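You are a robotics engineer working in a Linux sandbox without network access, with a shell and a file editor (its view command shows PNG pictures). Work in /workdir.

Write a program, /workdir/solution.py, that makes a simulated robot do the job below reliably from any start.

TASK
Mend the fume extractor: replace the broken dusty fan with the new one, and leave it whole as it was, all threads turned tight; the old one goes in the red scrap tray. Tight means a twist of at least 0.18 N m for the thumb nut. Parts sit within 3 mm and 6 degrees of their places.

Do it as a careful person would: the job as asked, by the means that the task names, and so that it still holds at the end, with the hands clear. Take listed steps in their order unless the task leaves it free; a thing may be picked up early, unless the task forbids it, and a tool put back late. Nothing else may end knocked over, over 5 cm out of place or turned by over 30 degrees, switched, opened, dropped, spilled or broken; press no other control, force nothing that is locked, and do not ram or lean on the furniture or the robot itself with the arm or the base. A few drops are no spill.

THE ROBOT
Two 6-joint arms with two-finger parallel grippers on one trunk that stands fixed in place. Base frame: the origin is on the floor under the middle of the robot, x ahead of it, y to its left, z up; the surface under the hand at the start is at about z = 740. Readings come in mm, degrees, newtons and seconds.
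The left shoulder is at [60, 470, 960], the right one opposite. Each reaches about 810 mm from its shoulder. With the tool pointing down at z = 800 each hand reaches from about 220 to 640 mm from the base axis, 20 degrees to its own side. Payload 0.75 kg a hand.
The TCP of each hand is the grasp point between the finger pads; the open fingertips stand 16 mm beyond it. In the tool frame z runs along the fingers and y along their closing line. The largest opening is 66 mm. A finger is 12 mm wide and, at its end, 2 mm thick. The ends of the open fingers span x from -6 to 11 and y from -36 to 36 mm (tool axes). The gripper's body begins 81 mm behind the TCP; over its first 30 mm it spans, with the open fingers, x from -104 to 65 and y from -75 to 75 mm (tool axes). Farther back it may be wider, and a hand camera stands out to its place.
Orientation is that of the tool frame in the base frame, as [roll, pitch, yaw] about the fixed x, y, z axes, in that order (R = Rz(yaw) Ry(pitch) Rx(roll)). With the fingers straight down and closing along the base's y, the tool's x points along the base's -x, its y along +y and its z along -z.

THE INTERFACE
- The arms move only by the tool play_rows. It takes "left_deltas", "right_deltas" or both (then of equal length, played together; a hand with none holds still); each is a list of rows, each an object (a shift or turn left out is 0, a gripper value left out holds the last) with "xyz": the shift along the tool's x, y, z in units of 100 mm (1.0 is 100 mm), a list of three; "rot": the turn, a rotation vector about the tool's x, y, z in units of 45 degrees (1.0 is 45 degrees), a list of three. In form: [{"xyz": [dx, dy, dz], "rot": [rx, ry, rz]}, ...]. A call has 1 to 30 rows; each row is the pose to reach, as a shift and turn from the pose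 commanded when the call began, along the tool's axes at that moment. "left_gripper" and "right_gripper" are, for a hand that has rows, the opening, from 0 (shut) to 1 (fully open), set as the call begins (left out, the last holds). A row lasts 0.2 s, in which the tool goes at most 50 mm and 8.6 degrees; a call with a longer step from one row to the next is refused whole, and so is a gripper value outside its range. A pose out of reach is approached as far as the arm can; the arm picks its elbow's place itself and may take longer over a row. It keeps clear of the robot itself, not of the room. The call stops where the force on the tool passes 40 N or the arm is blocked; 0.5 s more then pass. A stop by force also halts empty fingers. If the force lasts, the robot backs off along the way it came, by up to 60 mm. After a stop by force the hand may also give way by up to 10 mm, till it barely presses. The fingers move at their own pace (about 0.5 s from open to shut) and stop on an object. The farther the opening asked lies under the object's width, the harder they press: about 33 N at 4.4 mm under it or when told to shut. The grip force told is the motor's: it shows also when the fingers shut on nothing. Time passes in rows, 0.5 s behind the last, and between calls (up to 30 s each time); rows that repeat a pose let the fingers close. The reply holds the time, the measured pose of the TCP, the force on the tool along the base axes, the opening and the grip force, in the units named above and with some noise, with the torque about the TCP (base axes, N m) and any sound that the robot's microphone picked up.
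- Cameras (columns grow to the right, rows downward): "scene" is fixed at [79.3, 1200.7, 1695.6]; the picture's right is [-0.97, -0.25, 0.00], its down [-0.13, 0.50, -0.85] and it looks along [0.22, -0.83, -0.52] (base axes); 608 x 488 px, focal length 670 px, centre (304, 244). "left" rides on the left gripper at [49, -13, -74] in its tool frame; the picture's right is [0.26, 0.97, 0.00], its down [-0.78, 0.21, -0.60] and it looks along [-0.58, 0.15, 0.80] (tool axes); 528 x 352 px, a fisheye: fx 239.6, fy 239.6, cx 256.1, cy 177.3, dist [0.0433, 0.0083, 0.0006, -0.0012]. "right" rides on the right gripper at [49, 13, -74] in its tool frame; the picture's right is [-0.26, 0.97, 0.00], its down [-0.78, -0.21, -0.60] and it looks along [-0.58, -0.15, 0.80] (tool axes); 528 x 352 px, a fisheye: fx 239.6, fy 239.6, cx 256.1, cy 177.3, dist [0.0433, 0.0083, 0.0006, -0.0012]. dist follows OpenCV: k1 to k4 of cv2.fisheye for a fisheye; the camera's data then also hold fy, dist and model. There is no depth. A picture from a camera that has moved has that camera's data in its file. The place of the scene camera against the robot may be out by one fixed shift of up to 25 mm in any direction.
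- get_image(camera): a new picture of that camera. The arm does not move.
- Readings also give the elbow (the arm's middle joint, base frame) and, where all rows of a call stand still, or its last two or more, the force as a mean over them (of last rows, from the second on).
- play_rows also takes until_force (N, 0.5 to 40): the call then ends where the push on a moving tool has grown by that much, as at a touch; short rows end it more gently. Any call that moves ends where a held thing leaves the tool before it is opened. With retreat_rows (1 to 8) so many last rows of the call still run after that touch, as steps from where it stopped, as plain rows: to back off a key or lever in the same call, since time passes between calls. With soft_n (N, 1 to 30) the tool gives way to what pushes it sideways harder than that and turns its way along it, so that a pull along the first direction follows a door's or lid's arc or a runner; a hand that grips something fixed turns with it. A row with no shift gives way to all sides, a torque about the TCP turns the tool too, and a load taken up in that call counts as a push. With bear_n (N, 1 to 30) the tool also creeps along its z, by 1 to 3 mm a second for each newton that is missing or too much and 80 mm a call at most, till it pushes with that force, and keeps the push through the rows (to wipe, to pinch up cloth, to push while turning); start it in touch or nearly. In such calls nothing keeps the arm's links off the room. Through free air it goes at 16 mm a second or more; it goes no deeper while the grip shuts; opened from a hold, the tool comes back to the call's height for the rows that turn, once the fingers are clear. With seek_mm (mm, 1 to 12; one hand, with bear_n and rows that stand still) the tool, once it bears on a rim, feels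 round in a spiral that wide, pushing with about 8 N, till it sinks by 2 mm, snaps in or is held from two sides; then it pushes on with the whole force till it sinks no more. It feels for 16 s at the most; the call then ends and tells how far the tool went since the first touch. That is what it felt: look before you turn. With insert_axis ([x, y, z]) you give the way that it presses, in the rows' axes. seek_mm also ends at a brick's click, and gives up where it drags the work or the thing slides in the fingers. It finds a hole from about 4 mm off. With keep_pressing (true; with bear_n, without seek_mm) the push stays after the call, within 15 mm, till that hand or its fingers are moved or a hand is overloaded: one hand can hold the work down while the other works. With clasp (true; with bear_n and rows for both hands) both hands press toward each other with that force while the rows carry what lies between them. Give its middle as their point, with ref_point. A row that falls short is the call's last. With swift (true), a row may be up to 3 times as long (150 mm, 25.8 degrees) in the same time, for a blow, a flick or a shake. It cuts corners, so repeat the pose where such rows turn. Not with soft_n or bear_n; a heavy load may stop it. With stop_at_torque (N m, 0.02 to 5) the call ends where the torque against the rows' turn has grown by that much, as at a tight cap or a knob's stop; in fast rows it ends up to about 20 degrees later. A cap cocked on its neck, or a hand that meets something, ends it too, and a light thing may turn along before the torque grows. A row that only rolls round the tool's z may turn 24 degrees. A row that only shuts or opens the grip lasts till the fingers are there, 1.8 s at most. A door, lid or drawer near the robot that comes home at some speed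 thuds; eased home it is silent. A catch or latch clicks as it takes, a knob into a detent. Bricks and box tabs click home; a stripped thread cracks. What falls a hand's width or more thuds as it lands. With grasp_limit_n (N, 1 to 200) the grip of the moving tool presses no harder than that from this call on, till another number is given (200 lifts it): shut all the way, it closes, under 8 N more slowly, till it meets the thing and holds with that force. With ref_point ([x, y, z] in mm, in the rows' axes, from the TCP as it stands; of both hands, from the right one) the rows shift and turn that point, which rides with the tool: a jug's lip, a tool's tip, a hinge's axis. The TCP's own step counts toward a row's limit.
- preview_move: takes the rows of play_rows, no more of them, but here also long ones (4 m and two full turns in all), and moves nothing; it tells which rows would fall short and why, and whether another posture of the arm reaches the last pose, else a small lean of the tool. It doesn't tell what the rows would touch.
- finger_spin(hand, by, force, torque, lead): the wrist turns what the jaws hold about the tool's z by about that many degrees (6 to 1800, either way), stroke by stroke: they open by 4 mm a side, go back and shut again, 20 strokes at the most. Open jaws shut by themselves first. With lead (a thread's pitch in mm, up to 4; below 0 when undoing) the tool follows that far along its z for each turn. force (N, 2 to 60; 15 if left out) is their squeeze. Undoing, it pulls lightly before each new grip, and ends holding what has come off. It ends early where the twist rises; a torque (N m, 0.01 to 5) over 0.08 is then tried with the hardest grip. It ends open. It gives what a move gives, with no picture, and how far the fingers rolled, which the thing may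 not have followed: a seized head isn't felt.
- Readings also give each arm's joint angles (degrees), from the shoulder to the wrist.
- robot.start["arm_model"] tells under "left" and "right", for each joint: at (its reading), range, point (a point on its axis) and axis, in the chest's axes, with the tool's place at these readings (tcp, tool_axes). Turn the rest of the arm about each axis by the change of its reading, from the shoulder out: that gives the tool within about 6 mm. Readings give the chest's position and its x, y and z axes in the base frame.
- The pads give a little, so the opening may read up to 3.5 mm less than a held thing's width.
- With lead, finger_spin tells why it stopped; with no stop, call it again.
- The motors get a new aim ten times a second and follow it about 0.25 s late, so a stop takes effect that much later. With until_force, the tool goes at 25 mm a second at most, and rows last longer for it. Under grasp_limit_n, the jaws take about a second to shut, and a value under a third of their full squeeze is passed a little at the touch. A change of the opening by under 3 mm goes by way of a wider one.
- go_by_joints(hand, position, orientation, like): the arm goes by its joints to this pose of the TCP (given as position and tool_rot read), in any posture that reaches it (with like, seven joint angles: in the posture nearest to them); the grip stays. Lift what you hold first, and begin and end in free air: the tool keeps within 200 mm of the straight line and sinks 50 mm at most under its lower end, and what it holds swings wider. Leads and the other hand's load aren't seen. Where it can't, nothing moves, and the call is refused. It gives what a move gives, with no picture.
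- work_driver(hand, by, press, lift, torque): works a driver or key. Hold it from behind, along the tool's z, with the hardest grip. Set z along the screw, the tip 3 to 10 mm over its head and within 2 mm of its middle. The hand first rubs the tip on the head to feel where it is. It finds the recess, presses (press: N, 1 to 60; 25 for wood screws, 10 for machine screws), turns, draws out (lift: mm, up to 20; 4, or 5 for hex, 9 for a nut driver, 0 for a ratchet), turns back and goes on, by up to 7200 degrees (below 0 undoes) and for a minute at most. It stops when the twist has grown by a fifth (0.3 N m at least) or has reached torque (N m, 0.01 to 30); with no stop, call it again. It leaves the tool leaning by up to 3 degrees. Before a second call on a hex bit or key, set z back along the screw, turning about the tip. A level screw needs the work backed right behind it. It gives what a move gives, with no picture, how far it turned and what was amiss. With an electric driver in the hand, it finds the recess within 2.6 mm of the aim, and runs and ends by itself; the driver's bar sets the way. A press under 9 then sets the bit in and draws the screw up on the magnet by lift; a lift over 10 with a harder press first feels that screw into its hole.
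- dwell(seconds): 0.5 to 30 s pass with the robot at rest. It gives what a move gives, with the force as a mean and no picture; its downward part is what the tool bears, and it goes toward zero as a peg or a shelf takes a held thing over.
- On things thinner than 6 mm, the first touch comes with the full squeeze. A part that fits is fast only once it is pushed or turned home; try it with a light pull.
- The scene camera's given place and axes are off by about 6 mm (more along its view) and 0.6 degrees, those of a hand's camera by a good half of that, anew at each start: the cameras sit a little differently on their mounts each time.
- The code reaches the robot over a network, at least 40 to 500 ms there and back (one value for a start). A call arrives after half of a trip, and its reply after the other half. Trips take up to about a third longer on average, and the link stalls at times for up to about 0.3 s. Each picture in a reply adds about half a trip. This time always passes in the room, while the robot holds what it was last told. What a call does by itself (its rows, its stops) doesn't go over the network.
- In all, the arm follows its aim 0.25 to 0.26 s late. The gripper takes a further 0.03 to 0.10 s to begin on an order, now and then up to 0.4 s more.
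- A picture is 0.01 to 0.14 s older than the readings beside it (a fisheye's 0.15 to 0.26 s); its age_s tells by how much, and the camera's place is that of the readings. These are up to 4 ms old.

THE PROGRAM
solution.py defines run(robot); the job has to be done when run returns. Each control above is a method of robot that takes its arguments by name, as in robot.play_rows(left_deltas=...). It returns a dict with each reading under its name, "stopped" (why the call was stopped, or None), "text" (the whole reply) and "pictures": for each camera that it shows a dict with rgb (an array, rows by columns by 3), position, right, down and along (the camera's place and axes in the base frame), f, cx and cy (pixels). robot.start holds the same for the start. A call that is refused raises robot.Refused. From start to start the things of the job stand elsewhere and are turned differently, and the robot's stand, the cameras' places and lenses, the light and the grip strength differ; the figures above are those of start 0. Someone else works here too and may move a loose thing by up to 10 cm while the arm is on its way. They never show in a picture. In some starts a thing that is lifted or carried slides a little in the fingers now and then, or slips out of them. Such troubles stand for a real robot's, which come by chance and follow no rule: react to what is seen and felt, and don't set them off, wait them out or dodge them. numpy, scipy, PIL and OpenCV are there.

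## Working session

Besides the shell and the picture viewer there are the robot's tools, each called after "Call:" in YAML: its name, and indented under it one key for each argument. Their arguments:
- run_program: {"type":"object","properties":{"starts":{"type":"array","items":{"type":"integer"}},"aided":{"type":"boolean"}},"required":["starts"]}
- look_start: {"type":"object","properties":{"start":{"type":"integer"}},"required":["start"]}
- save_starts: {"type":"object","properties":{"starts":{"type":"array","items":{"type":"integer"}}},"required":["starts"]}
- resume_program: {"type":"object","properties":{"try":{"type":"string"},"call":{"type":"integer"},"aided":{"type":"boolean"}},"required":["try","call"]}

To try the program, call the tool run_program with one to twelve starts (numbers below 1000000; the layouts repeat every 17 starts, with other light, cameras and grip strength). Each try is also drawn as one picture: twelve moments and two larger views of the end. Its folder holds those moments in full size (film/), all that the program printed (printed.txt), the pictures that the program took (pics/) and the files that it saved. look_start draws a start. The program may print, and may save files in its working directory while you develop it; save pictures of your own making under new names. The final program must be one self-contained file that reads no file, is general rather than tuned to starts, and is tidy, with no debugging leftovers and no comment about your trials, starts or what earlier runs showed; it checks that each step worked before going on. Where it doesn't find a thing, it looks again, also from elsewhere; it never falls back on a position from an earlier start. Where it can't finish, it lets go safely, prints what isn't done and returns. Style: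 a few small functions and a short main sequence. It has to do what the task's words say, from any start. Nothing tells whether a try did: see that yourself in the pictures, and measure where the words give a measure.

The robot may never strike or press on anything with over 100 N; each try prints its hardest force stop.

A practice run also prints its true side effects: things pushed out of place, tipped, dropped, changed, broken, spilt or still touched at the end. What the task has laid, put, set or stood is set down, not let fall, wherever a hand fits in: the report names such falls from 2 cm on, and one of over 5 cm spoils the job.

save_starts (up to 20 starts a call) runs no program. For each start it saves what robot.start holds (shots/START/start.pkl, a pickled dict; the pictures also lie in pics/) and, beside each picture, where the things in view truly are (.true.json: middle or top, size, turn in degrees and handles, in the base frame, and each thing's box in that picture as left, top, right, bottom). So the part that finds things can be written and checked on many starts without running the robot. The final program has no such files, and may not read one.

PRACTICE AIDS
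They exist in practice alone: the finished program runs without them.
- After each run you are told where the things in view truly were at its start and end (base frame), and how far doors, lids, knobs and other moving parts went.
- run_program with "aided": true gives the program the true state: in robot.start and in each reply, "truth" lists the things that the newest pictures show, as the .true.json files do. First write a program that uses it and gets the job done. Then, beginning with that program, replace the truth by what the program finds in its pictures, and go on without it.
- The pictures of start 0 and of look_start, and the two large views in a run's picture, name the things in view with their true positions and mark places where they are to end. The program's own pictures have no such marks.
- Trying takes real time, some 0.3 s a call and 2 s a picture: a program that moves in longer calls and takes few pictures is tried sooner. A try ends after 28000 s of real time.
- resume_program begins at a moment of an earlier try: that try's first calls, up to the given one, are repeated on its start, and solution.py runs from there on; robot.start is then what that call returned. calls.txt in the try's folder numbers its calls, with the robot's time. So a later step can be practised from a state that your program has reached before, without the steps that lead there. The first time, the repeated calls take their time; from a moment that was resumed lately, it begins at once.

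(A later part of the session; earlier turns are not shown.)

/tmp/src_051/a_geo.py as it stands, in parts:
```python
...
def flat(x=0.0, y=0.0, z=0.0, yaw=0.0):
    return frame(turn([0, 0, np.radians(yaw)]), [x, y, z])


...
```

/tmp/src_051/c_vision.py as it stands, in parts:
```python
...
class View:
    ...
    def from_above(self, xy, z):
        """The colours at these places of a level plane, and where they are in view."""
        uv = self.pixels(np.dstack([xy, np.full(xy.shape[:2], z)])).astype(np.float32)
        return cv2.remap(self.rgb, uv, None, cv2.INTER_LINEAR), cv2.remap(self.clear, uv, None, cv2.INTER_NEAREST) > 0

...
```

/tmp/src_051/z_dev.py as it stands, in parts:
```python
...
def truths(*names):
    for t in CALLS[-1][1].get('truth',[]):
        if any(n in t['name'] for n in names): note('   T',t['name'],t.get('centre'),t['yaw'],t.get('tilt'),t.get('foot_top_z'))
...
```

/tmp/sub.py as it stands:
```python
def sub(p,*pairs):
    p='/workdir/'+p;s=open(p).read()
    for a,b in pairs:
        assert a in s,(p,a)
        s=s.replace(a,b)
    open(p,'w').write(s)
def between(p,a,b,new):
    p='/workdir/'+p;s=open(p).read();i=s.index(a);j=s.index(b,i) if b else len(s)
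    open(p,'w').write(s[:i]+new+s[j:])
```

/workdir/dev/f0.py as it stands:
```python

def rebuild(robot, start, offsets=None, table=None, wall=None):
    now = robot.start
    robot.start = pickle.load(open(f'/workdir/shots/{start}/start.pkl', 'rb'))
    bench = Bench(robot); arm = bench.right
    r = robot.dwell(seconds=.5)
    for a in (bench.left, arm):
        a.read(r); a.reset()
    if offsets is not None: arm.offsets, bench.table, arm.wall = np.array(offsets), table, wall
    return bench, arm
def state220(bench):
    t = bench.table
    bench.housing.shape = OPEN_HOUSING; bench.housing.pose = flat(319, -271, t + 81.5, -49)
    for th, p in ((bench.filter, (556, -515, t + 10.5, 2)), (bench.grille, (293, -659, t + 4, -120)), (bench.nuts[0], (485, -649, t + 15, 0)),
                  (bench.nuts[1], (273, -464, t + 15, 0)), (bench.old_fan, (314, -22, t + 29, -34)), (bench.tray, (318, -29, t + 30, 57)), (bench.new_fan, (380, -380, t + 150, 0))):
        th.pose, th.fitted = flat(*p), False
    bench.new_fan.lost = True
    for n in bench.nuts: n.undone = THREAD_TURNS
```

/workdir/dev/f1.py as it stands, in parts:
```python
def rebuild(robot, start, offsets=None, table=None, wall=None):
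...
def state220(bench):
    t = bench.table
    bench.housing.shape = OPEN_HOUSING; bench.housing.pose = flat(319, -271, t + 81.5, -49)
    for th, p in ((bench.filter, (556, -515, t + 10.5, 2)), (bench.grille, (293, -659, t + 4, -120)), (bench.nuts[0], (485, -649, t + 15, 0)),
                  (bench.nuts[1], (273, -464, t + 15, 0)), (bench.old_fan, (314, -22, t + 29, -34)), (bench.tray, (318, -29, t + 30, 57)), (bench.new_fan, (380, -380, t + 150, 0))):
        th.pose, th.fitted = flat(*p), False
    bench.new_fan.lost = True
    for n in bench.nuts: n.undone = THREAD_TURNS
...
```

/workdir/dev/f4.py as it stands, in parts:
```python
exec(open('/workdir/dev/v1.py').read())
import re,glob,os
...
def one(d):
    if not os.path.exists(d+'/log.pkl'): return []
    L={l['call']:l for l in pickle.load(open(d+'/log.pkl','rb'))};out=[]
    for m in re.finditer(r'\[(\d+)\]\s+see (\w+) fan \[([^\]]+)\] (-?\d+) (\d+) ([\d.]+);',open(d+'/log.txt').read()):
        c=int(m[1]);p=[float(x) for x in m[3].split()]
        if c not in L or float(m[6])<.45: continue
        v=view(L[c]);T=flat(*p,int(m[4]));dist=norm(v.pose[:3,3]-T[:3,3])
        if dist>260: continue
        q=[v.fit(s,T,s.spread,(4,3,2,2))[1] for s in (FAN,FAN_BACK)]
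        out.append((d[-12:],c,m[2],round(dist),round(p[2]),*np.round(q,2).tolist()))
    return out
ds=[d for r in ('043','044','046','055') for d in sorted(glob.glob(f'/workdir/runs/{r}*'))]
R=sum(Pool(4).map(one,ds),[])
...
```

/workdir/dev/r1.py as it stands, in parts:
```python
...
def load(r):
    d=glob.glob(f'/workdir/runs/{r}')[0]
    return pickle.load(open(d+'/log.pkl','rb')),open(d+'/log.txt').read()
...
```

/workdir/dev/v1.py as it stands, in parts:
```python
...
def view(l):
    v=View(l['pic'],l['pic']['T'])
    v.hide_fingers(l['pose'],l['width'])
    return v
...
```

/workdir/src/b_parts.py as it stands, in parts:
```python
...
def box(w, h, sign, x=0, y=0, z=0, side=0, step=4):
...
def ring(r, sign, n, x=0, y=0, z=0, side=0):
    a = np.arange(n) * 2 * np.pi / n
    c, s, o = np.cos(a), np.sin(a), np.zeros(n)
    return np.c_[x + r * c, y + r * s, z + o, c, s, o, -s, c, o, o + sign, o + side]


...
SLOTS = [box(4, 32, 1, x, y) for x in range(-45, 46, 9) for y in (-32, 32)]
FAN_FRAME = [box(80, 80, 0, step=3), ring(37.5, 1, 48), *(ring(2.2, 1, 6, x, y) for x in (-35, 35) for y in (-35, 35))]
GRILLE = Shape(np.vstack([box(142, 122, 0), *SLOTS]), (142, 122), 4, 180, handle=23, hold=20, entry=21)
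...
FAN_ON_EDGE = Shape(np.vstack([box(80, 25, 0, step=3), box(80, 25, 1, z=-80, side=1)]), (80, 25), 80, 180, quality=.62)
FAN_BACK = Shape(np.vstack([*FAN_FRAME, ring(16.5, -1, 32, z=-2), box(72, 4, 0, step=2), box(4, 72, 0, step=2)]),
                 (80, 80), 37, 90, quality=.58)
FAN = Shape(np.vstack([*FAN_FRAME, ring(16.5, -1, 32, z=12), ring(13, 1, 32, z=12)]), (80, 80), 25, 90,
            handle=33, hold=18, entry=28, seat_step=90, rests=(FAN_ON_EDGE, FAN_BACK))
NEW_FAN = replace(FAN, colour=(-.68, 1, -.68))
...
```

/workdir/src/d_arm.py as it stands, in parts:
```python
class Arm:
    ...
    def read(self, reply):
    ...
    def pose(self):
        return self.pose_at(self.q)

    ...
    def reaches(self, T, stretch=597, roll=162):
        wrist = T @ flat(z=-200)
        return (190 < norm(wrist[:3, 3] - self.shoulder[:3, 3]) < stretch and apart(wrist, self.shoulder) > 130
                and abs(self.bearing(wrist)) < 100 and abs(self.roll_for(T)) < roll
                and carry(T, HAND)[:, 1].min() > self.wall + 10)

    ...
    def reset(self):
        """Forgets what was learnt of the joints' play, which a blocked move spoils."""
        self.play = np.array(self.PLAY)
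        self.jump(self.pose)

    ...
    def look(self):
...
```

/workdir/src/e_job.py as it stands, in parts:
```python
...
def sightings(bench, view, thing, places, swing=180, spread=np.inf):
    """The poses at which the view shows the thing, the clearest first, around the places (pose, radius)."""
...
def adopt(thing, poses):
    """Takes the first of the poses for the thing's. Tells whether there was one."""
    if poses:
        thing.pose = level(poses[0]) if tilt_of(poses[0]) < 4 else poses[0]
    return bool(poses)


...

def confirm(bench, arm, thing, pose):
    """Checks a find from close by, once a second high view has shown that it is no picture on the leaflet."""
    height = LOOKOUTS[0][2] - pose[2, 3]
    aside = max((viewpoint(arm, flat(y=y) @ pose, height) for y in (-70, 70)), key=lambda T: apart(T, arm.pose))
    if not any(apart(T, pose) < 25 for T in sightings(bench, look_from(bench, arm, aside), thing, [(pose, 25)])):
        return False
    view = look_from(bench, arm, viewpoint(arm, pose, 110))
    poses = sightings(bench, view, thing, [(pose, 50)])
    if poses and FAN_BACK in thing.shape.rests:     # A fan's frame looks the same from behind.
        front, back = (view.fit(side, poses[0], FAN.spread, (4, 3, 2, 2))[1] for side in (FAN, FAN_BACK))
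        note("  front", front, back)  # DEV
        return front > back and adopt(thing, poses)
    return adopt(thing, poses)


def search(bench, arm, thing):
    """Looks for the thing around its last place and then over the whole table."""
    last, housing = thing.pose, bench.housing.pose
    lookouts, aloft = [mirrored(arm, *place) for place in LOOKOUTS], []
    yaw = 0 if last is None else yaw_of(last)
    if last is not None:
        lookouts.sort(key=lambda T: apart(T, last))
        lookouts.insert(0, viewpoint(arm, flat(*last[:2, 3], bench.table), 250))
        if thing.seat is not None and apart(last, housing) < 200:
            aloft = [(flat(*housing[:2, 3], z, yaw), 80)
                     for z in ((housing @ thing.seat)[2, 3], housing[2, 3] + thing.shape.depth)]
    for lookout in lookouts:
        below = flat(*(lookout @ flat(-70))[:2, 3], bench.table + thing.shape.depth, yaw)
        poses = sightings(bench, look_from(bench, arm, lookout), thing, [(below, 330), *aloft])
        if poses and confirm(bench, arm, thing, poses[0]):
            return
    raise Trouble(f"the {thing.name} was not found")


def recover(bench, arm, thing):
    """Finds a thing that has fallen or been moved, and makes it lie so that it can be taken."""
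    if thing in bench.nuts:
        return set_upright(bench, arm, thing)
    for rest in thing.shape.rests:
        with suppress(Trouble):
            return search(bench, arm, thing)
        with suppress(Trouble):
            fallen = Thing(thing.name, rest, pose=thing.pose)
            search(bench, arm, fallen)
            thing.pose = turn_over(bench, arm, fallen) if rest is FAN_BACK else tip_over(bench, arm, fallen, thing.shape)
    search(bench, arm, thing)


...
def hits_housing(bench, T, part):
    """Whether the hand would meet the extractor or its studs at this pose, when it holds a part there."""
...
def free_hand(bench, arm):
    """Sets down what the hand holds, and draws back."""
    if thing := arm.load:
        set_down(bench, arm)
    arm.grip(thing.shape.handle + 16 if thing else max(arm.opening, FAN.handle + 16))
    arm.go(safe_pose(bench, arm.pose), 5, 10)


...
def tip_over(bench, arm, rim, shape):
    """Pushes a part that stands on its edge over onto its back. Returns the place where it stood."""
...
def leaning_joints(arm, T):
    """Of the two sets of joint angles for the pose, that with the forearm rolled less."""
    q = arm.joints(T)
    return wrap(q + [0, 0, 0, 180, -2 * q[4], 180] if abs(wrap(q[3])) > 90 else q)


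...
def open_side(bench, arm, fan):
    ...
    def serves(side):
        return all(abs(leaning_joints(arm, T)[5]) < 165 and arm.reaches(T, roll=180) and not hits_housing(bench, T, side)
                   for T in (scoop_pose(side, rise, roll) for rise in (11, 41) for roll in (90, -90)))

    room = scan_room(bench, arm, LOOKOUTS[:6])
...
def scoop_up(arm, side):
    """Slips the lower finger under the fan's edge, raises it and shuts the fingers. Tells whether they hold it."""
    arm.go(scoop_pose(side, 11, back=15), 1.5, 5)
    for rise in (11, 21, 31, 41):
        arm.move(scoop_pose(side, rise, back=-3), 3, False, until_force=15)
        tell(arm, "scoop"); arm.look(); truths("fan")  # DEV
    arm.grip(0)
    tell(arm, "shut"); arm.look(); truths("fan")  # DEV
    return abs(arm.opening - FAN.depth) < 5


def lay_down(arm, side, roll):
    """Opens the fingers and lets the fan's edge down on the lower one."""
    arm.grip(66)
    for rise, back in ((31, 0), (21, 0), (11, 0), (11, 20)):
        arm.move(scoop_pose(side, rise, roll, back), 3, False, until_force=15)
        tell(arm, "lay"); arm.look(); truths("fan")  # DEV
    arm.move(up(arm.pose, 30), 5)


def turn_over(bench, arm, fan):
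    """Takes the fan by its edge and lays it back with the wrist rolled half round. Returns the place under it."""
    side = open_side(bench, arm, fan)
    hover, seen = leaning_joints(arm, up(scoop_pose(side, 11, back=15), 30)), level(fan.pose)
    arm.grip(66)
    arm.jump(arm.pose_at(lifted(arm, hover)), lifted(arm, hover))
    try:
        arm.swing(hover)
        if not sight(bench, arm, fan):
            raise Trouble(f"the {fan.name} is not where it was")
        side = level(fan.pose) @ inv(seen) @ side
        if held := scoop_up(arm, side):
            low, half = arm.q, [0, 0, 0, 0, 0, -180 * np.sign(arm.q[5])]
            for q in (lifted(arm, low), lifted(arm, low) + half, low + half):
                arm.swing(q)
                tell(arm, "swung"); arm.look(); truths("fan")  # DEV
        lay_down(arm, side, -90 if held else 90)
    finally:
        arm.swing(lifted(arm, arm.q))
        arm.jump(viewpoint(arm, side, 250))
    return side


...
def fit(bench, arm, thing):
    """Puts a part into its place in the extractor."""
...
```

Call:
resume_program:
  try: "052_start220"
  call: 556
  aided: true

```text
start 220: the program ran to its end; ended at 3492 s after 1514 calls; force stops 0; side effects: none; picture: runs/058_start220/film.png
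truly, at the start (base frame, mm): extractor housing middle [320.0, -270.0, 789.0], turned -48.0 degrees; new fan middle [400.0, -507.0, 758.0], turned -71.0 degrees; carbon filter middle [320.0, -270.0, 805.0], turned -48.0 degrees; extractor grille middle [320.0, -270.0, 828.0], turned -48.0 degrees; thumb nut middle [278.0, -224.0, 829.0], turned -48.0 degrees; thumb nut middle [361.0, -316.0, 829.0], turned -48.0 degrees; scrap top [318.0, -29.0, 744.0], turned 57.0 degrees; yellow plug middle [334.0, 410.0, 746.0], turned -90.0 degrees; wiring chart middle [644.0, 590.0, 906.0], turned -90.0 degrees; green plug middle [334.0, 296.0, 746.0], turned -90.0 degrees
truly, at the end (base frame, mm): extractor housing middle [319.0, -271.0, 789.0], turned -49.0 degrees; new fan middle [321.0, -26.0, 762.0], turned -126.0 degrees; carbon filter middle [319.0, -271.0, 805.0], turned -49.0 degrees; extractor grille middle [319.0, -271.0, 828.0], turned -49.0 degrees; thumb nut middle [273.0, -464.0, 747.0], turned -60.0 degrees; broken dusty fan middle [496.0, -692.0, 769.0], turned 11.0 degrees; scrap top [318.0, -29.0, 744.0], turned 57.0 degrees; red scrap tray middle [318.0, -29.0, 755.0], turned 57.0 degrees; yellow plug middle [334.0, 410.0, 746.0], turned -90.0 degrees; leaflet middle [607.0, -68.0, 873.0], turned -96.0 degrees; green plug middle [334.0, 296.0, 746.0], turned -90.0 degrees; wiring chart middle [644.0, 590.0, 906.0], turned -90.0 degrees
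dropped [22]
Setback: the old fan was not found.
Setback: the old fan is not where it was.
Setback: the old fan is not where it was.
Setback: the fingers missed the old fan.
put the old fan in the tray [625]
Setback: the new fan was not found.
Setback: the new fan was not found.
Setback: the new fan was not found.
Setback: the new fan was not found.
Setback: the new fan was not found.
Setback: the new fan was not found.
failed fit the new fan the new fan was not found
fit the new fan [1419]
fit the filter [1472]
fit the grille [1512]
```

```bash
cd /workdir; cat runs/058_start220/log.txt | cut -c1-170 | head -150
```

```text
[0] mount right [-1.    0.2   1.79] 0.86
[0] mount left [-6.22 -2.76  2.48] 0.99
[6]   see old fan [315.46 -22.18 769.59] -33 0 0.92; [315.46 -22.18 769.59] -33 0 0.92;
[7] plan old fan 597 0 roll 3.62 -8.38 [ 400.  -520.   764.9] yaw -90.0 tilt 0.0
[10]   see old fan [315.51 -21.87 769.69] -33 0 0.85; [315.51 -21.87 769.69] -33 0 0.85;
[11]   grip at [ 0.34 -0.58 -0.06] [-0.03 -0.22  0.13 -0.02 -0.19 -0.09]
[14] drop [ -11.66   20.72  157.36    0.68 -100.56   -0.61]
[16]   >> play_rows ['right hand out of reach, approached as far as the arm can: row 5 (row 5: joint 5 at its end (1 is at the shoulder); short by 9.0 mm and 0.0 degrees)
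[18]   >> play_rows ['heard: thud']
[22]    T new fan [516.0, -430.0, 758.0] -175.00 180 [740.0, 777.0]
[22]    T broken dusty fan [482.0, -634.0, 760.0] -179.00 175 [737.0, 782.0]
[22] STEP put the old fan in the tray
[26]   see old fan [ 543.31 -467.53  766.59] 2 8 0.61; [ 483.47 -632.54  777.88] 2 4 0.60;
[29]   see old fan [ 520.16 -463.33  771.64] 6 9 0.37; [ 544.09 -468.6   750.62] 2 7 0.35;
[32]   see old fan [ 516.62 -430.37  776.01] 5 1 0.58; [ 483.02 -633.02  776.89] 1 5 0.54;
[35]   see old fan [ 515.92 -428.78  778.38] 5 6 0.64; [ 515.92 -428.78  778.38] 5 6 0.64;
[38]   see old fan [ 517.02 -430.03  776.53] 5 0 0.54; [ 516.43 -430.04  776.61] 5 2 0.50;
[38]   front 0.57 0.73
[41]   see old fan [ 483.91 -631.43  772.65] 1 5 0.55; [ 294.43 -687.65  775.94] -30 2 0.43;
[44]   see old fan [ 482.35 -631.41  776.56] 2 11 0.60; [ 482.3  -631.06  776.89] 2 11 0.59;
[47]   see old fan [ 483.24 -632.33  774.02] 1 12 0.54; [ 483.17 -632.26  773.52] 1 11 0.52;
[47]   front 0.55 0.69
[50]   see old fan [ 484.2  -634.43  773.63] 2 5 0.57; [ 485.31 -634.63  772.05] 2 4 0.54;
[53]   see old fan [ 482.98 -632.73  772.64] 2 6 0.59; [ 482.98 -632.73  772.63] 2 6 0.59;
[57]   see old fan [ 483.16 -632.49  778.16] 2 5 0.65; [ 483.13 -632.5   777.99] 2 6 0.65;
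[57]   front 0.65 0.69
[60]   see old fan [ 551.96 -519.99  752.88] 3 4 0.45; [ 807.3  -143.11  776.34] -35 3 0.44;
[63]   see old fan [ 569.91 -532.12  732.9 ] 2 5 0.35; [ 550.62 -520.63  765.88] 2 6 0.33;
[66]   see old fan [ 666.24 -215.67  745.43] 3 8 0.54; [ 652.52 -286.71  748.89] -9 4 0.50;
[69]   see old fan [ 681.24 -215.15  754.21] -26 3 0.38; [ 670.91 -239.39  752.11] -24 5 0.34;
[72]   see old fan [ 643.41 -109.26  759.66] -30 4 0.40; [ 625.65 -112.87  776.29] -40 6 0.38;
[75]   see old fan [ 339.37 -341.87  771.15] 41 1 0.44; [538.47 -67.48 813.75] -8 23 0.41;
[78]   see old fan [ 512.36 -509.84  822.34] 3 1 0.75; [ 499.21 -535.    851.55] 2 13 0.69;
[81]   see old fan [ 537.86 -526.61  811.41] 3 4 0.63; [ 534.42 -503.05  829.47] 3 5 0.57;
[84]   see old fan [ 511.31 -515.95  862.51] -1 15 0.74; [ 507.06 -516.19  862.4 ] -1 16 0.71;
[87]   see old fan [ 519.63 -510.09  866.35] 2 6 0.68; [ 513.81 -511.18  871.44] 2 4 0.67;
[90]   see old fan [ 510.65 -490.82  856.38] 2 7 0.72; [ 512.45 -490.84  854.24] 2 3 0.66;
[93]   face [ 510.22 -478.33  856.38] yaw 92.0 tilt 0.0 0.19 0.18
[96]   face [ 511.07 -503.32  856.38] yaw -88.0 tilt 0.0 0.17 0.16
[99]   see old fan [ 483.26 -632.63  777.26] 2 5 0.59; [ 517.12 -429.53  775.5 ] 5 1 0.58;
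[102]   see old fan [ 482.94 -632.36  772.22] 1 6 0.63; [ 482.94 -632.36  772.22] 1 6 0.63;
[105]   see old fan [ 482.73 -632.28  778.07] 2 6 0.67; [ 482.73 -632.28  778.07] 2 6 0.67;
[105]   front 0.66 0.71
[108]   see old fan [ 516.75 -430.51  775.03] 5 1 0.57; [ 483.92 -635.24  773.3 ] 2 4 0.53;
[111]   see old fan [ 515.62 -429.39  776.86] 5 7 0.70; [ 515.64 -429.37  776.97] 5 8 0.69;
[114]   see old fan [ 517.51 -430.06  776.71] 5 1 0.57; [ 516.62 -430.07  777.04] 5 1 0.50;
[114]   front 0.57 0.76
[117]   see old fan [ 483.39 -631.81  773.69] 1 6 0.58; [ 494.47 -631.05  748.18] 7 14 0.40;
[120]   see old fan [ 482.24 -631.12  776.65] 2 10 0.59; [ 482.28 -631.39  776.42] 2 10 0.58;
[123]   see old fan [ 482.85 -632.35  778.51] 2 5 0.65; [ 482.98 -632.12  774.39] 1 12 0.55;
[123]   front 0.63 0.69
[126]   see old fan [ 490.24 -638.34  766.77] 4 4 0.53; [ 512.32 -431.23  779.23] 5 1 0.52;
[129]   see old fan [ 482.82 -631.97  772.36] 1 6 0.64; [ 482.98 -653.82  759.61] 2 16 0.33;
[132]   see old fan [ 483.89 -634.99  766.14] 2 15 0.44; [ 489.23 -637.17  765.42] 2 4 0.40;
[135]   see old fan [ 554.24 -528.25  743.4 ] 2 2 0.44; [ 601.87 -220.67  745.87] 1 4 0.41;
[139]   see old fan [ 651.53 -217.73  757.83] 4 10 0.52; [ 648.74 -286.03  753.13] -10 4 0.48;
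[142]   see old fan [ 673.04 -220.35  764.01] -23 7 0.38; [ 672.84 -228.4   753.59] -21 5 0.33;
[145]   see old fan [ 639.64 -108.14  763.53] -31 4 0.39; [ 618.81 -110.06  784.6 ] -38 5 0.37;
[148]   see old fan [ 337.51 -334.86  778.17] 41 1 0.44; [598.22 -72.23 764.28] -27 11 0.39;
[151]   see old fan [ 517.8  -429.7   774.52] 5 1 0.76; [ 483.37 -632.38  778.28] 1 5 0.70;
[154]   see old fan [ 515.66 -429.77  780.66] 5 1 0.82; [ 515.67 -429.79  780.61] 5 1 0.82;
[157]   see old fan [ 517.47 -430.    776.67] 5 0 0.74; [ 517.47 -430.    776.67] 5 0 0.74;
[175] sides (5, False, np.float64(0.0)) (95, True, np.float64(0.0)) (-175, True, np.float64(26.1310068623117)) (-85, True, np.float64(0.0))
[180]   see old fan [ 519.14 -428.61  776.13] 5 0 0.71; [ 518.59 -428.14  776.9 ] 5 1 0.68;
[186]   go 5 1.50 [-1.04 -0.77 -1.79] 1.30
[187]   >> play_rows ["stopped in row 3 (right hand): the force on the tool changed by as much as was asked; the commanded pose now lies on the row's line, as far along a
[188] scoop t 1228.90 [ 485.54 -432.95  776.57] F [-6.4, 0.0, 9.3] M [0.07, 0.29, 0.0] w 65.40 lag [-0.1  -0.52 -0.23 -0.27  0.17  0.02]
[190]    T new fan [533.0, -432.0, 758.0] 176.00 180 [740.0, 777.0]
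[190]    T broken dusty fan [482.0, -634.0, 760.0] -179.00 175 [737.0, 782.0]
[191] scoop t 1233.30 [ 507.28 -430.46  791.6 ] F [-1.2, -1.0, -3.7] M [0.03, -0.08, -0.02] w 65.80 lag [-0.   -2.07 -0.51  0.04 -0.18 -0.09]
[193]    T new fan [534.0, -432.0, 758.0] 176.00 180 [740.0, 777.0]
[193]    T broken dusty fan [482.0, -634.0, 760.0] -179.00 175 [737.0, 782.0]
[194] scoop t 1236.50 [ 513.04 -430.18  803.76] F [-0.1, -0.7, -3.4] M [0.03, -0.09, -0.02] w 65.80 lag [ 0.14 -2.08 -0.53  0.22 -0.24  0.01]
[196]    T new fan [539.0, -432.0, 758.0] 178.00 180 [740.0, 777.0]
[196]    T broken dusty fan [482.0, -634.0, 760.0] -179.00 175 [737.0, 782.0]
[197] scoop t 1239.70 [ 520.7  -429.4   814.62] F [-0.8, 0.0, -3.5] M [-0.02, -0.1, -0.03] w 65.80 lag [ 0.12 -2.14 -0.76  0.03  0.24 -0.23]
[199]    T new fan [544.0, -432.0, 758.0] 180.00 180 [740.0, 777.0]
[199]    T broken dusty fan [482.0, -634.0, 760.0] -179.00 175 [737.0, 782.0]
[200] shut t 1242.60 [ 521.89 -429.3   815.73] F [-0.35, -0.31, -2.92] M [-0.04, -0.05, -0.01] w 0.10 lag [ 0.12 -2.1  -0.6   0.04  0.25 -0.24]
[202]    T new fan [544.0, -432.0, 758.0] 180.00 180 [740.0, 777.0]
[202]    T broken dusty fan [482.0, -634.0, 760.0] -179.00 175 [737.0, 782.0]
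[204] lay t 1248.40 [ 506.95 -427.97  798.12] F [1.4, 0.7, 2.7] M [-0.02, 0.09, -0.06] w 65.80 lag [ 0.07 -0.13  0.21  1.59 -0.43 -1.65]
[206]    T new fan [544.0, -432.0, 758.0] 180.00 180 [740.0, 777.0]
[206]    T broken dusty fan [482.0, -634.0, 760.0] -179.00 175 [737.0, 782.0]
[207] lay t 1251.00 [ 500.3  -429.55  785.35] F [1.3, -0.9, 1.5] M [-0.02, 0.11, 0.05] w 65.80 lag [ 0.03 -0.19  0.06  0.15 -0.14 -0.38]
[209]    T new fan [544.0, -432.0, 758.0] 180.00 180 [740.0, 777.0]
[209]    T broken dusty fan [482.0, -634.0, 760.0] -179.00 175 [737.0, 782.0]
[210] lay t 1253.50 [ 497.13 -429.74  776.41] F [-7.1, -0.9, 14.0] M [-0.08, 0.58, 0.04] w 65.40 lag [-0.05  0.61  0.13 -0.15 -1.02 -0.22]
[212]    T new fan [544.0, -432.0, 758.0] 180.00 180 [740.0, 777.0]
[212]    T broken dusty fan [482.0, -634.0, 760.0] -179.00 175 [737.0, 782.0]
[213] lay t 1257.10 [ 479.73 -432.34  779.16] F [4.0, 0.5, -2.5] M [0.03, 0.1, 0.0] w 65.90 lag [ 0.04 -1.91  0.16 -0.1  -0.23 -0.23]
[215]    T new fan [544.0, -432.0, 758.0] 180.00 180 [740.0, 777.0]
[215]    T broken dusty fan [482.0, -634.0, 760.0] -179.00 175 [737.0, 782.0]
[220]   see old fan [ 544.58 -432.08  776.27] -180 3 0.51; [ 484.05 -640.44  764.54] 178 3 0.38;
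[224]   see old fan [ 544.37 -430.34  777.9 ] -180 6 0.67; [ 544.38 -430.33  777.89] -180 6 0.66;
[227]   see old fan [ 545.88 -431.64  776.76] -180 0 0.55; [ 544.42 -431.48  777.16] 180 4 0.45;
[227]   front 0.58 0.74
[230]   see old fan [ 545.62 -431.67  775.21] -180 0 0.59; [ 483.36 -632.59  777.43] -179 5 0.53;
[233]   see old fan [ 543.98 -430.74  779.  ] -180 5 0.69; [ 543.98 -430.74  779.  ] -180 5 0.69;
[236]   see old fan [ 546.5  -431.74  776.87] -180 1 0.61; [ 546.16 -431.71  776.85] -180 0 0.55;
[236]   front 0.62 0.79
[239]   see old fan [ 555.42 -516.89  753.97] -176 7 0.41; [ 722.11 -291.59  759.09] 146 2 0.38;
[242]   see old fan [ 484.54 -634.17  773.83] -178 4 0.59; [ 545.71 -431.67  773.5 ] -180 0 0.56;
[245]   see old fan [ 483.04 -631.83  771.8 ] -179 6 0.63; [ 483.03 -631.83  771.89] -179 6 0.63;
[248]   see old fan [ 482.81 -632.36  777.97] -178 5 0.66; [ 482.82 -632.37  777.95] -178 5 0.65;
[248]   front 0.64 0.68
[251]   see old fan [ 483.99 -632.03  772.23] -179 6 0.57; [ 294.14 -687.96  774.71] 150 4 0.43;
[254]   see old fan [ 482.33 -631.6   775.95] -178 11 0.59; [ 482.46 -631.69  775.45] -179 11 0.58;
[257]   see old fan [ 483.11 -632.17  773.84] -179 12 0.58; [ 483.22 -632.41  770.  ] -179 8 0.45;
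[257]   front 0.59 0.67
[260]   see old fan [ 647.4  -218.48  761.25] -176 9 0.53; [ 640.87 -284.56  764.63] 169 2 0.45;
[263]   see old fan [ 668.16 -242.86  759.27] 158 2 0.34; [ 641.79 -236.22  751.8 ] 167 9 0.30;
[266]   see old fan [ 626.66 -111.61  774.54] 147 2 0.39; [665.37 -86.79 751.4 ] 148 4 0.37;
[269]   see old fan [534.8  -68.72 816.11] 169 23 0.50; [582.14 -81.8  771.86] 158 15 0.41;
[272]   see old fan [536.29 -53.47 811.67] 157 1 0.29; [552.56 -80.07 814.08] -172 3 0.25;
[272] TROUBLE the old fan was not found
[280]   see old fan [ 483.52 -634.91  774.25] -178 5 0.51; [ 543.55 -431.89  775.25] 180 7 0.51;
[283]   see old fan [ 483.09 -632.59  772.72] -179 6 0.63; [ 483.08 -632.59  772.73] -179 6 0.62;
[286]   see old fan [ 482.97 -632.35  778.02] -178 5 0.66; [ 483.01 -632.27  777.92] -178 5 0.65;
[286]   front 0.63 0.71
[289]   see old fan [ 545.78 -431.77  775.  ] -180 1 0.60; [ 484.27 -634.22  773.96] -179 5 0.52;
[292]   see old fan [ 544.   -430.64  777.66] 180 7 0.68; [ 544.   -430.63  777.68] 180 7 0.68;
[295]   see old fan [ 545.61 -431.55  776.7 ] -180 0 0.59; [ 545.61 -431.55  776.7 ] -180 0 0.59;
[295]   front 0.58 0.79
[298]   see old fan [ 843.98 -325.29  753.21] -135 5 0.53; [ 556.63 -519.92  750.26] -176 8 0.41;
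[301]   see old fan [ 811.97 -325.87  742.73] -175 31 0.24; [ 825.56 -343.53  750.85] -91 3 0.17;
[304]   see old fan [ 489.54 -637.6   767.31] -177 4 0.54; [ 544.12 -432.52  775.64] -180 1 0.53;
[307]   see old fan [ 483.02 -632.45  772.15] -179 6 0.60; [ 487.04 -634.64  769.3 ] -174 15 0.39;
[310]   see old fan [ 483.83 -632.25  765.87] -178 2 0.43; [ 488.94 -637.14  766.42] -178 4 0.39;
[313]   see old fan [ 487.61 -631.7   764.88] -179 7 0.52; [ 493.36 -633.05  755.25] -175 7 0.42;
[316]   see old fan [ 483.28 -633.29  771.45] -179 13 0.51; [ 484.29 -633.14  768.01] -180 13 0.47;
[319]   see old fan [ 485.3  -632.12  768.41] -179 14 0.46; [ 484.01 -632.22  766.  ] -179 5 0.41;
[319]   front 0.51 0.46
[322]   see old fan [ 483.73 -632.21  771.87] -179 13 0.53; [ 483.77 -632.4   767.05] -179 5 0.40;
[325]   see scrap tray [319.42 -29.6  769.9 ] 57 0 0.95; [312.16 -40.71 769.9 ] 57 0 0.74;
[328]   see scrap tray [320.8  -28.33 769.9 ] 57 0 0.75; [320.79 -28.36 769.9 ] 57 0 0.75;
[331]   see scrap tray [319.31 -29.04 769.9 ] 57 0 0.93; [319.31 -29.04 769.9 ] 57 0 0.93;
[332] plan old fan 597 0 roll -5.50 17.68 [319.31 -29.04 768.9 ] yaw -123.1 tilt 0.0
[336]   see old fan [ 485.72 -632.21  772.05] -178 3 0.35; [ 485.41 -632.35  770.7 ] -178 2 0.33;
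[336] TROUBLE the old fan is not where it was
[345]   see old fan [ 483.42 -632.39  774.33] -179 11 0.53; [ 483.36 -632.53  770.21] -179 6 0.47;
[348]   see scrap tray [319.48 -29.67 769.9 ] 57 0 0.95; [312.16 -40.91 769.9 ] 57 0 0.75;
[351]   see scrap tray [320.44 -28.54 769.9 ] 57 0 0.81; [320.44 -28.53 769.9 ] 57 0 0.81;
[354]   see scrap tray [319.55 -28.85 769.9 ] 57 0 0.93; [319.55 -28.85 769.9 ] 57 0 0.93;
[355] plan old fan 597 0 roll -5.01 17.68 [319.55 -28.85 768.9 ] yaw -123.2 tilt 0.0
[361]   see old fan [ 484.91 -632.42  773.31] -178 2 0.36; [ 484.89 -632.44  773.95] -178 2 0.35;
[361] TROUBLE the old fan is not where it was
[370]   see old fan [ 483.18 -632.28  776.34] -179 9 0.57; [ 483.37 -632.4   771.51] -178 5 0.41;
[373]   see scrap tray [319.5  -29.63 769.9 ] 57 0 0.95; [312.11 -41.01 769.9 ] 57 0 0.78;
[376]   see scrap tray [320.27 -27.91 769.9 ] 57 0 0.81; [320.27 -27.91 769.9 ] 57 0 0.81;
```

```bash
cd /workdir; grep -E "TROUBLE|STEP|scoop|shut|sides|front|face|stopped|placed|  go " runs/058_start220/log.txt | awk -F'[][]' '$2>380 && $2<800' | cut -c1-170; grep " T " runs/058_start220/log.txt | awk -F'[][]' '$2>380' | cut -c1-110 | uniq -f1 | head -40
```

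```text
[388]   go 4 1.20 [ 0.86 -0.25  1.88] 0.94
[389] TROUBLE the fingers missed the old fan
[404]   front 0.62 0.70
[413]   front 0.59 0.68
[422]   front 0.51 0.78
[459]   face [ 506.96 -519.99  805.65] yaw 178.9 tilt 0.0 0.29 0.30
[462]   face [ 531.96 -520.46  805.65] yaw -1.1 tilt 0.0 0.19 0.21
[471]   front 0.62 0.69
[480]   front 0.63 0.68
[489]   front 0.57 0.78
[533] sides (-180, True, np.float64(40.78759765625)) (-90, True, np.float64(0.0)) (0, False, np.float64(0.0)) (90, True, np.float64(0.0))
[540] scoop t 1773.30 [ 533.6  -427.28  780.19] F [-3.3, 0.1, 1.0] M [-0.01, -0.09, -0.02] w 66.20 lag [-0.37 -0.17 -0.61 -0.92 -0.23  0.56]
[543] scoop t 1776.60 [ 535.59 -428.84  788.62] F [-0.8, 0.7, -4.0] M [-0.05, -0.1, -0.04] w 66.20 lag [-0.22 -2.2  -0.76 -0.    0.13 -0.02]
[546] scoop t 1779.90 [ 541.45 -428.9   799.86] F [-1.5, -0.3, -3.8] M [0.02, -0.06, 0.03] w 66.20 lag [-0.08 -2.31 -0.69  0.88 -0.19 -0.7 ]
[549] scoop t 1783.20 [ 550.29 -430.79  811.82] F [-0.3, 0.8, -3.0] M [-0.06, -0.1, 0.02] w 66.20 lag [-0.02 -2.27 -0.69 -0.85  0.08  0.61]
[552] shut t 1786.00 [ 551.28 -430.09  813.83] F [-0.24, 0.32, -0.72] M [-0.03, 0.09, 0.03] w 24.70 lag [ 0.   -2.05 -0.47 -0.66 -0.4   0.4 ]
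[587]   front 0.72 0.40
[624] placed old fan [-4.46  0.65  0.93] yaw -2.6 tilt 0.0
[627] STEP fit the new fan
[674]   face [ 536.57 -485.63  850.48] yaw 88.0 tilt 0.0 0.15 0.11
[678]   face [ 535.7  -510.62  850.48] yaw -92.0 tilt 0.0 0.22 0.24
[730] sides (5, False, np.float64(0.0)) (95, True, np.float64(40.0)) (-175, True, np.float64(0.0)) (-85, False, np.float64(0.0))
[740]   go 5 1.50 [-1.41  0.25 -1.01] 1.44
[741] scoop t 2098.60 [ 483.41 -622.57  783.82] F [-4.2, 0.9, 2.0] M [-0.01, 0.03, -0.08] w 65.70 lag [-0.09 -0.07 -0.88 -0.25  0.22 -0.27]
[744] scoop t 2101.90 [ 483.18 -626.01  796.08] F [1.7, 0.8, -3.7] M [0.04, -0.09, 0.08] w 65.70 lag [-0.18 -2.07 -0.7   0.07  0.48 -0.41]
[747] scoop t 2104.80 [ 481.46 -630.97  806.72] F [4.7, 0.1, -3.4] M [0.06, -0.07, 0.1] w 65.70 lag [-0.36 -2.32  0.19 -0.3  -0.02 -0.46]
[750] scoop t 2108.00 [ 485.34 -639.4   818.4 ] F [0.7, -0.1, -2.9] M [-0.04, 0.06, -0.09] w 65.80 lag [-0.35 -2.41 -0.45 -0.36 -0.25 -0.32]
[753] shut t 2110.90 [ 486.03 -640.31  819.61] F [-0.23, 0.12, -0.51] M [0.05, -0.02, 0.08] w 24.30 lag [-0.19 -2.25 -0.37 -0.44 -0.1   0.15]
[545]    T new fan [556.0, -431.0, 761.0] 179.00 171 [735.0, 787.0]
[545]    T broken dusty fan [481.0, -638.0, 760.0] -175.00 175 [737.0, 783.0]
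[548]    T new fan [562.0, -430.0, 765.0] 179.00 159 [729.0, 800.0]
[548]    T broken dusty fan [481.0, -638.0, 760.0] -175.00 175 [737.0, 783.0]
[551]    T new fan [571.0, -431.0, 770.0] -180.00 151 [730.0, 810.0]
[551]    T broken dusty fan [481.0, -638.0, 760.0] -175.00 175 [737.0, 783.0]
[554]    T new fan [587.0, -427.0, 778.0] 179.00 146 [739.0, 816.0]
[554]    T broken dusty fan [481.0, -638.0, 760.0] -175.00 175 [737.0, 783.0]
[557]    T new fan [592.0, -420.0, 957.0] -180.00 164 [927.0, 986.0]
[557]    T broken dusty fan [481.0, -638.0, 760.0] -175.00 175 [737.0, 783.0]
[560]    T new fan [589.0, -424.0, 953.0] -171.00 38 [910.0, 995.0]
[560]    T broken dusty fan [481.0, -638.0, 760.0] -175.00 175 [737.0, 783.0]
[563]    T new fan [595.0, -440.0, 789.0] 172.00 45 [745.0, 833.0]
[563]    T broken dusty fan [481.0, -638.0, 760.0] -175.00 175 [737.0, 783.0]
[567]    T new fan [590.0, -433.0, 764.0] 177.00 8 [740.0, 788.0]
[567]    T broken dusty fan [481.0, -638.0, 760.0] -175.00 175 [737.0, 783.0]
[570]    T new fan [590.0, -433.0, 764.0] 177.00 8 [740.0, 788.0]
[570]    T broken dusty fan [481.0, -638.0, 760.0] -175.00 175 [737.0, 783.0]
[573]    T new fan [590.0, -433.0, 764.0] 177.00 8 [740.0, 788.0]
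[573]    T broken dusty fan [481.0, -638.0, 760.0] -175.00 175 [737.0, 783.0]
[576]    T new fan [590.0, -433.0, 764.0] 177.00 8 [740.0, 788.0]
[576]    T broken dusty fan [481.0, -638.0, 760.0] -175.00 175 [737.0, 783.0]
[627]    T new fan [321.0, -26.0, 762.0] -126.00 0 [744.0, 781.0]
[627]    T broken dusty fan [481.0, -638.0, 760.0] -175.00 175 [737.0, 783.0]
[743]    T new fan [321.0, -26.0, 762.0] -126.00 0 [744.0, 781.0]
[743]    T broken dusty fan [482.0, -646.0, 760.0] -173.00 175 [737.0, 783.0]
[746]    T new fan [321.0, -26.0, 762.0] -126.00 0 [744.0, 781.0]
[746]    T broken dusty fan [482.0, -651.0, 765.0] -174.00 173 [740.0, 789.0]
[749]    T new fan [321.0, -26.0, 762.0] -126.00 0 [744.0, 781.0]
[749]    T broken dusty fan [477.0, -657.0, 768.0] -179.00 158 [729.0, 806.0]
[752]    T new fan [321.0, -26.0, 762.0] -126.00 0 [744.0, 781.0]
[752]    T broken dusty fan [479.0, -664.0, 772.0] 178.00 150 [730.0, 815.0]
[755]    T new fan [321.0, -26.0, 762.0] -126.00 0 [744.0, 781.0]
[755]    T broken dusty fan [481.0, -674.0, 779.0] -175.00 138 [738.0, 820.0]
[758]    T new fan [321.0, -26.0, 762.0] -126.00 0 [744.0, 781.0]
[758]    T broken dusty fan [551.0, -629.0, 911.0] -169.00 138 [862.0, 961.0]
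[761]    T new fan [321.0, -26.0, 762.0] -126.00 0 [744.0, 781.0]
[761]    T broken dusty fan [559.0, -630.0, 922.0] 12.00 48 [870.0, 973.0]
[764]    T new fan [321.0, -26.0, 762.0] -126.00 0 [744.0, 781.0]
[764]    T broken dusty fan [491.0, -679.0, 785.0] 7.00 48 [742.0, 828.0]
```

```bash
cd /workdir; python3 - <<'E'
exec(open('/tmp/sub.py').read())
sub('src/b_parts.py',('rests=(FAN_ON_EDGE, FAN_BACK)','rests=(FAN_BACK, FAN_ON_EDGE)'),
("FAN_FRAME = [box(80, 80, 0, step=3), ring(37.5, 1, 48), *(ring(2.2, 1, 6, x, y) for x in (-35, 35) for y in (-35, 35))]",
 "FAN_FRAME = [box(80, 80, 0, step=3), ring(37.5, 1, 48), *(ring(2.2, 1, 6, *at) for at in product((-35, 35), repeat=2))]"))
between('src/e_job.py','''    poses = sightings(bench, view, thing, [(pose, 50)])
    if poses and FAN_BACK''','def search(','''    poses = sightings(bench, view, thing, [(pose, 50)])[:1]
    return adopt(thing, [T for T in poses if thing is not bench.old_fan or shows_old_fan(view, T)])


''')
sub('src/e_job.py',('def confirm(','''def shows_old_fan(view, T):
    """Whether what lies there is neither a fan's back, with the same frame, nor the new fan, with its green label."""
    front, back = (view.fit(side, T, FAN.spread, (4, 3, 2, 2))[1] for side in (FAN, FAN_BACK))
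    hub = view.from_above(T[None, None, :2, 3], T[2, 3] + 12)[0][0, 0]
    note("  front", front, back, hub @ NEW_FAN.colour)  # DEV
    return front > back + .15 and hub @ NEW_FAN.colour < 5


def confirm('''),
('for rise in (11, 21, 31, 41):','for rise in (12, 21, 31, 41):'),('for rise in (11, 41) for roll','for rise in (12, 41) for roll'),
('scoop_pose(side, 11, back=15), 1.5, 5)','scoop_pose(side, 12, back=15), 1.8, 5)'),('scoop_pose(side, 11, back=15), 30)','scoop_pose(side, 12, back=15), 30)'),
('((31, 0), (21, 0), (11, 0), (11, 20))','((31, 0), (21, 0), (15, 0), (15, 20))'),
('''            thing.pose = turn_over(bench, arm, fallen) if rest is FAN_BACK else tip_over(bench, arm, fallen, thing.shape)
''','''            if rest is FAN_BACK:
                thing.pose = turn_over(bench, arm, fallen)
            else:
                thing.pose = tip_over(bench, arm, fallen, thing.shape)
'''),
('''        return all(abs(leaning_joints(arm, T)[5]) < 165 and arm.reaches(T, roll=180) and not hits_housing(bench, T, side)
                   for T in (scoop_pose(side, rise, roll) for rise in (12, 41) for roll in (90, -90)))
''','''        poses = [scoop_pose(side, rise, roll) for rise in (12, 41) for roll in (90, -90)]
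        return all(arm.reaches(T, roll=180) and abs(leaning_joints(arm, T)[5]) < 165
                   and not hits_housing(bench, T, side) for T in poses)
'''))
E
dev/final.sh /tmp/cand.py; awk 'length>120{print FILENAME": "FNR}' /tmp/cand.py; wc -l /tmp/cand.py
cat > dev/f5.py <<'E'
exec(open('/workdir/dev/v1.py').read())
import re,glob,os
from multiprocessing import Pool
src=open('/workdir/src/e_job.py').read();exec(src[src.index('def shows_old_fan'):src.index('def confirm(')])
OUT=[]
def note(_,*a): OUT.append(a)
def one(d):
    if not os.path.exists(d+'/log.pkl'): return []
    L={l['call']:l for l in pickle.load(open(d+'/log.pkl','rb'))};out=[]
    for m in re.finditer(r'\[(\d+)\]\s+see (\w+) fan \[([^\]]+)\] (-?\d+) (\d+) ([\d.]+);',open(d+'/log.txt').read()):
        c=int(m[1]);p=[float(x) for x in m[3].split()]
        if c not in L or float(m[6])<.45: continue
        v=view(L[c]);T=flat(*p,int(m[4]))
        if norm(v.pose[:3,3]-T[:3,3])>260: continue
        ok=shows_old_fan(v,T);f,b,g=OUT[-1];out.append((m[2],ok,f-b,g))
    return out
R=sum(Pool(4).map(one,[d for r in ('042','043','044','046') for d in sorted(glob.glob(f'/workdir/runs/{r}*'))]),[])
for k in('old','new'):
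    a=np.array([r[1:] for r in R if r[0]==k],float);print(k,len(a),a[:,0].sum(),np.percentile(a[:,1:],[0,5,50,95,100],axis=0).T)
E
timeout 200 python3 dev/f5.py
cat dev/f0.py > dev/f1.py; cat >> dev/f1.py <<'E'
def trial(robot):
    bench, arm = rebuild(robot, 220, [.128,-.066,-.23,-.211,-.174,.531], 739.9, -832.); state220(bench)
    for attempt in range(2):
        try:
            fit(bench, arm, bench.new_fan); print('fitted', COUNT); break
        except bench.failures as t:
            print('failed', t, COUNT); arm.reset(); free_hand(bench, arm)
    arm.look(); truths('fan')
E
dev/mk.sh f1.py
```

```text
1466 /tmp/cand.py
old 144 144.0 [[  0.31   0.34   0.4    0.44   0.48]
 [-35.33 -27.52 -20.49 -13.68  -8.75]]
new 108 0.0 [[ 0.15  0.24  0.32  0.4   0.41]
 [19.23 24.33 31.14 35.43 38.98]]
```

Call:
resume_program:
  try: "052_start220"
  call: 556
  aided: true

```text
start 220: the program ran to its end; ended at 1455 s after 314 calls; force stops 0; side effects: none; picture: runs/059_start220/film.png
truly, at the start (base frame, mm): extractor housing middle [320.0, -270.0, 789.0], turned -48.0 degrees; new fan middle [400.0, -507.0, 758.0], turned -71.0 degrees; carbon filter middle [320.0, -270.0, 805.0], turned -48.0 degrees; extractor grille middle [320.0, -270.0, 828.0], turned -48.0 degrees; thumb nut middle [278.0, -224.0, 829.0], turned -48.0 degrees; thumb nut middle [361.0, -316.0, 829.0], turned -48.0 degrees; scrap top [318.0, -29.0, 744.0], turned 57.0 degrees; yellow plug middle [334.0, 410.0, 746.0], turned -90.0 degrees; wiring chart middle [644.0, 590.0, 906.0], turned -90.0 degrees; green plug middle [334.0, 296.0, 746.0], turned -90.0 degrees
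truly, at the end (base frame, mm): extractor housing middle [319.0, -271.0, 789.0], turned -49.0 degrees; new fan middle [629.0, -424.0, 758.0], turned -174.0 degrees; carbon filter middle [556.0, -515.0, 752.0], turned 2.0 degrees; extractor grille middle [293.0, -659.0, 750.0], turned -120.0 degrees; thumb nut middle [273.0, -464.0, 747.0], turned -60.0 degrees; broken dusty fan middle [314.0, -22.0, 762.0], turned -34.0 degrees; scrap top [318.0, -29.0, 744.0], turned 57.0 degrees; red scrap tray middle [318.0, -29.0, 755.0], turned 57.0 degrees; yellow plug middle [334.0, 410.0, 746.0], turned -90.0 degrees; green plug middle [334.0, 296.0, 746.0], turned -90.0 degrees; wiring chart middle [644.0, 590.0, 906.0], turned -90.0 degrees
failed the new fan was not found [156]
failed the new fan was not found [310]
```

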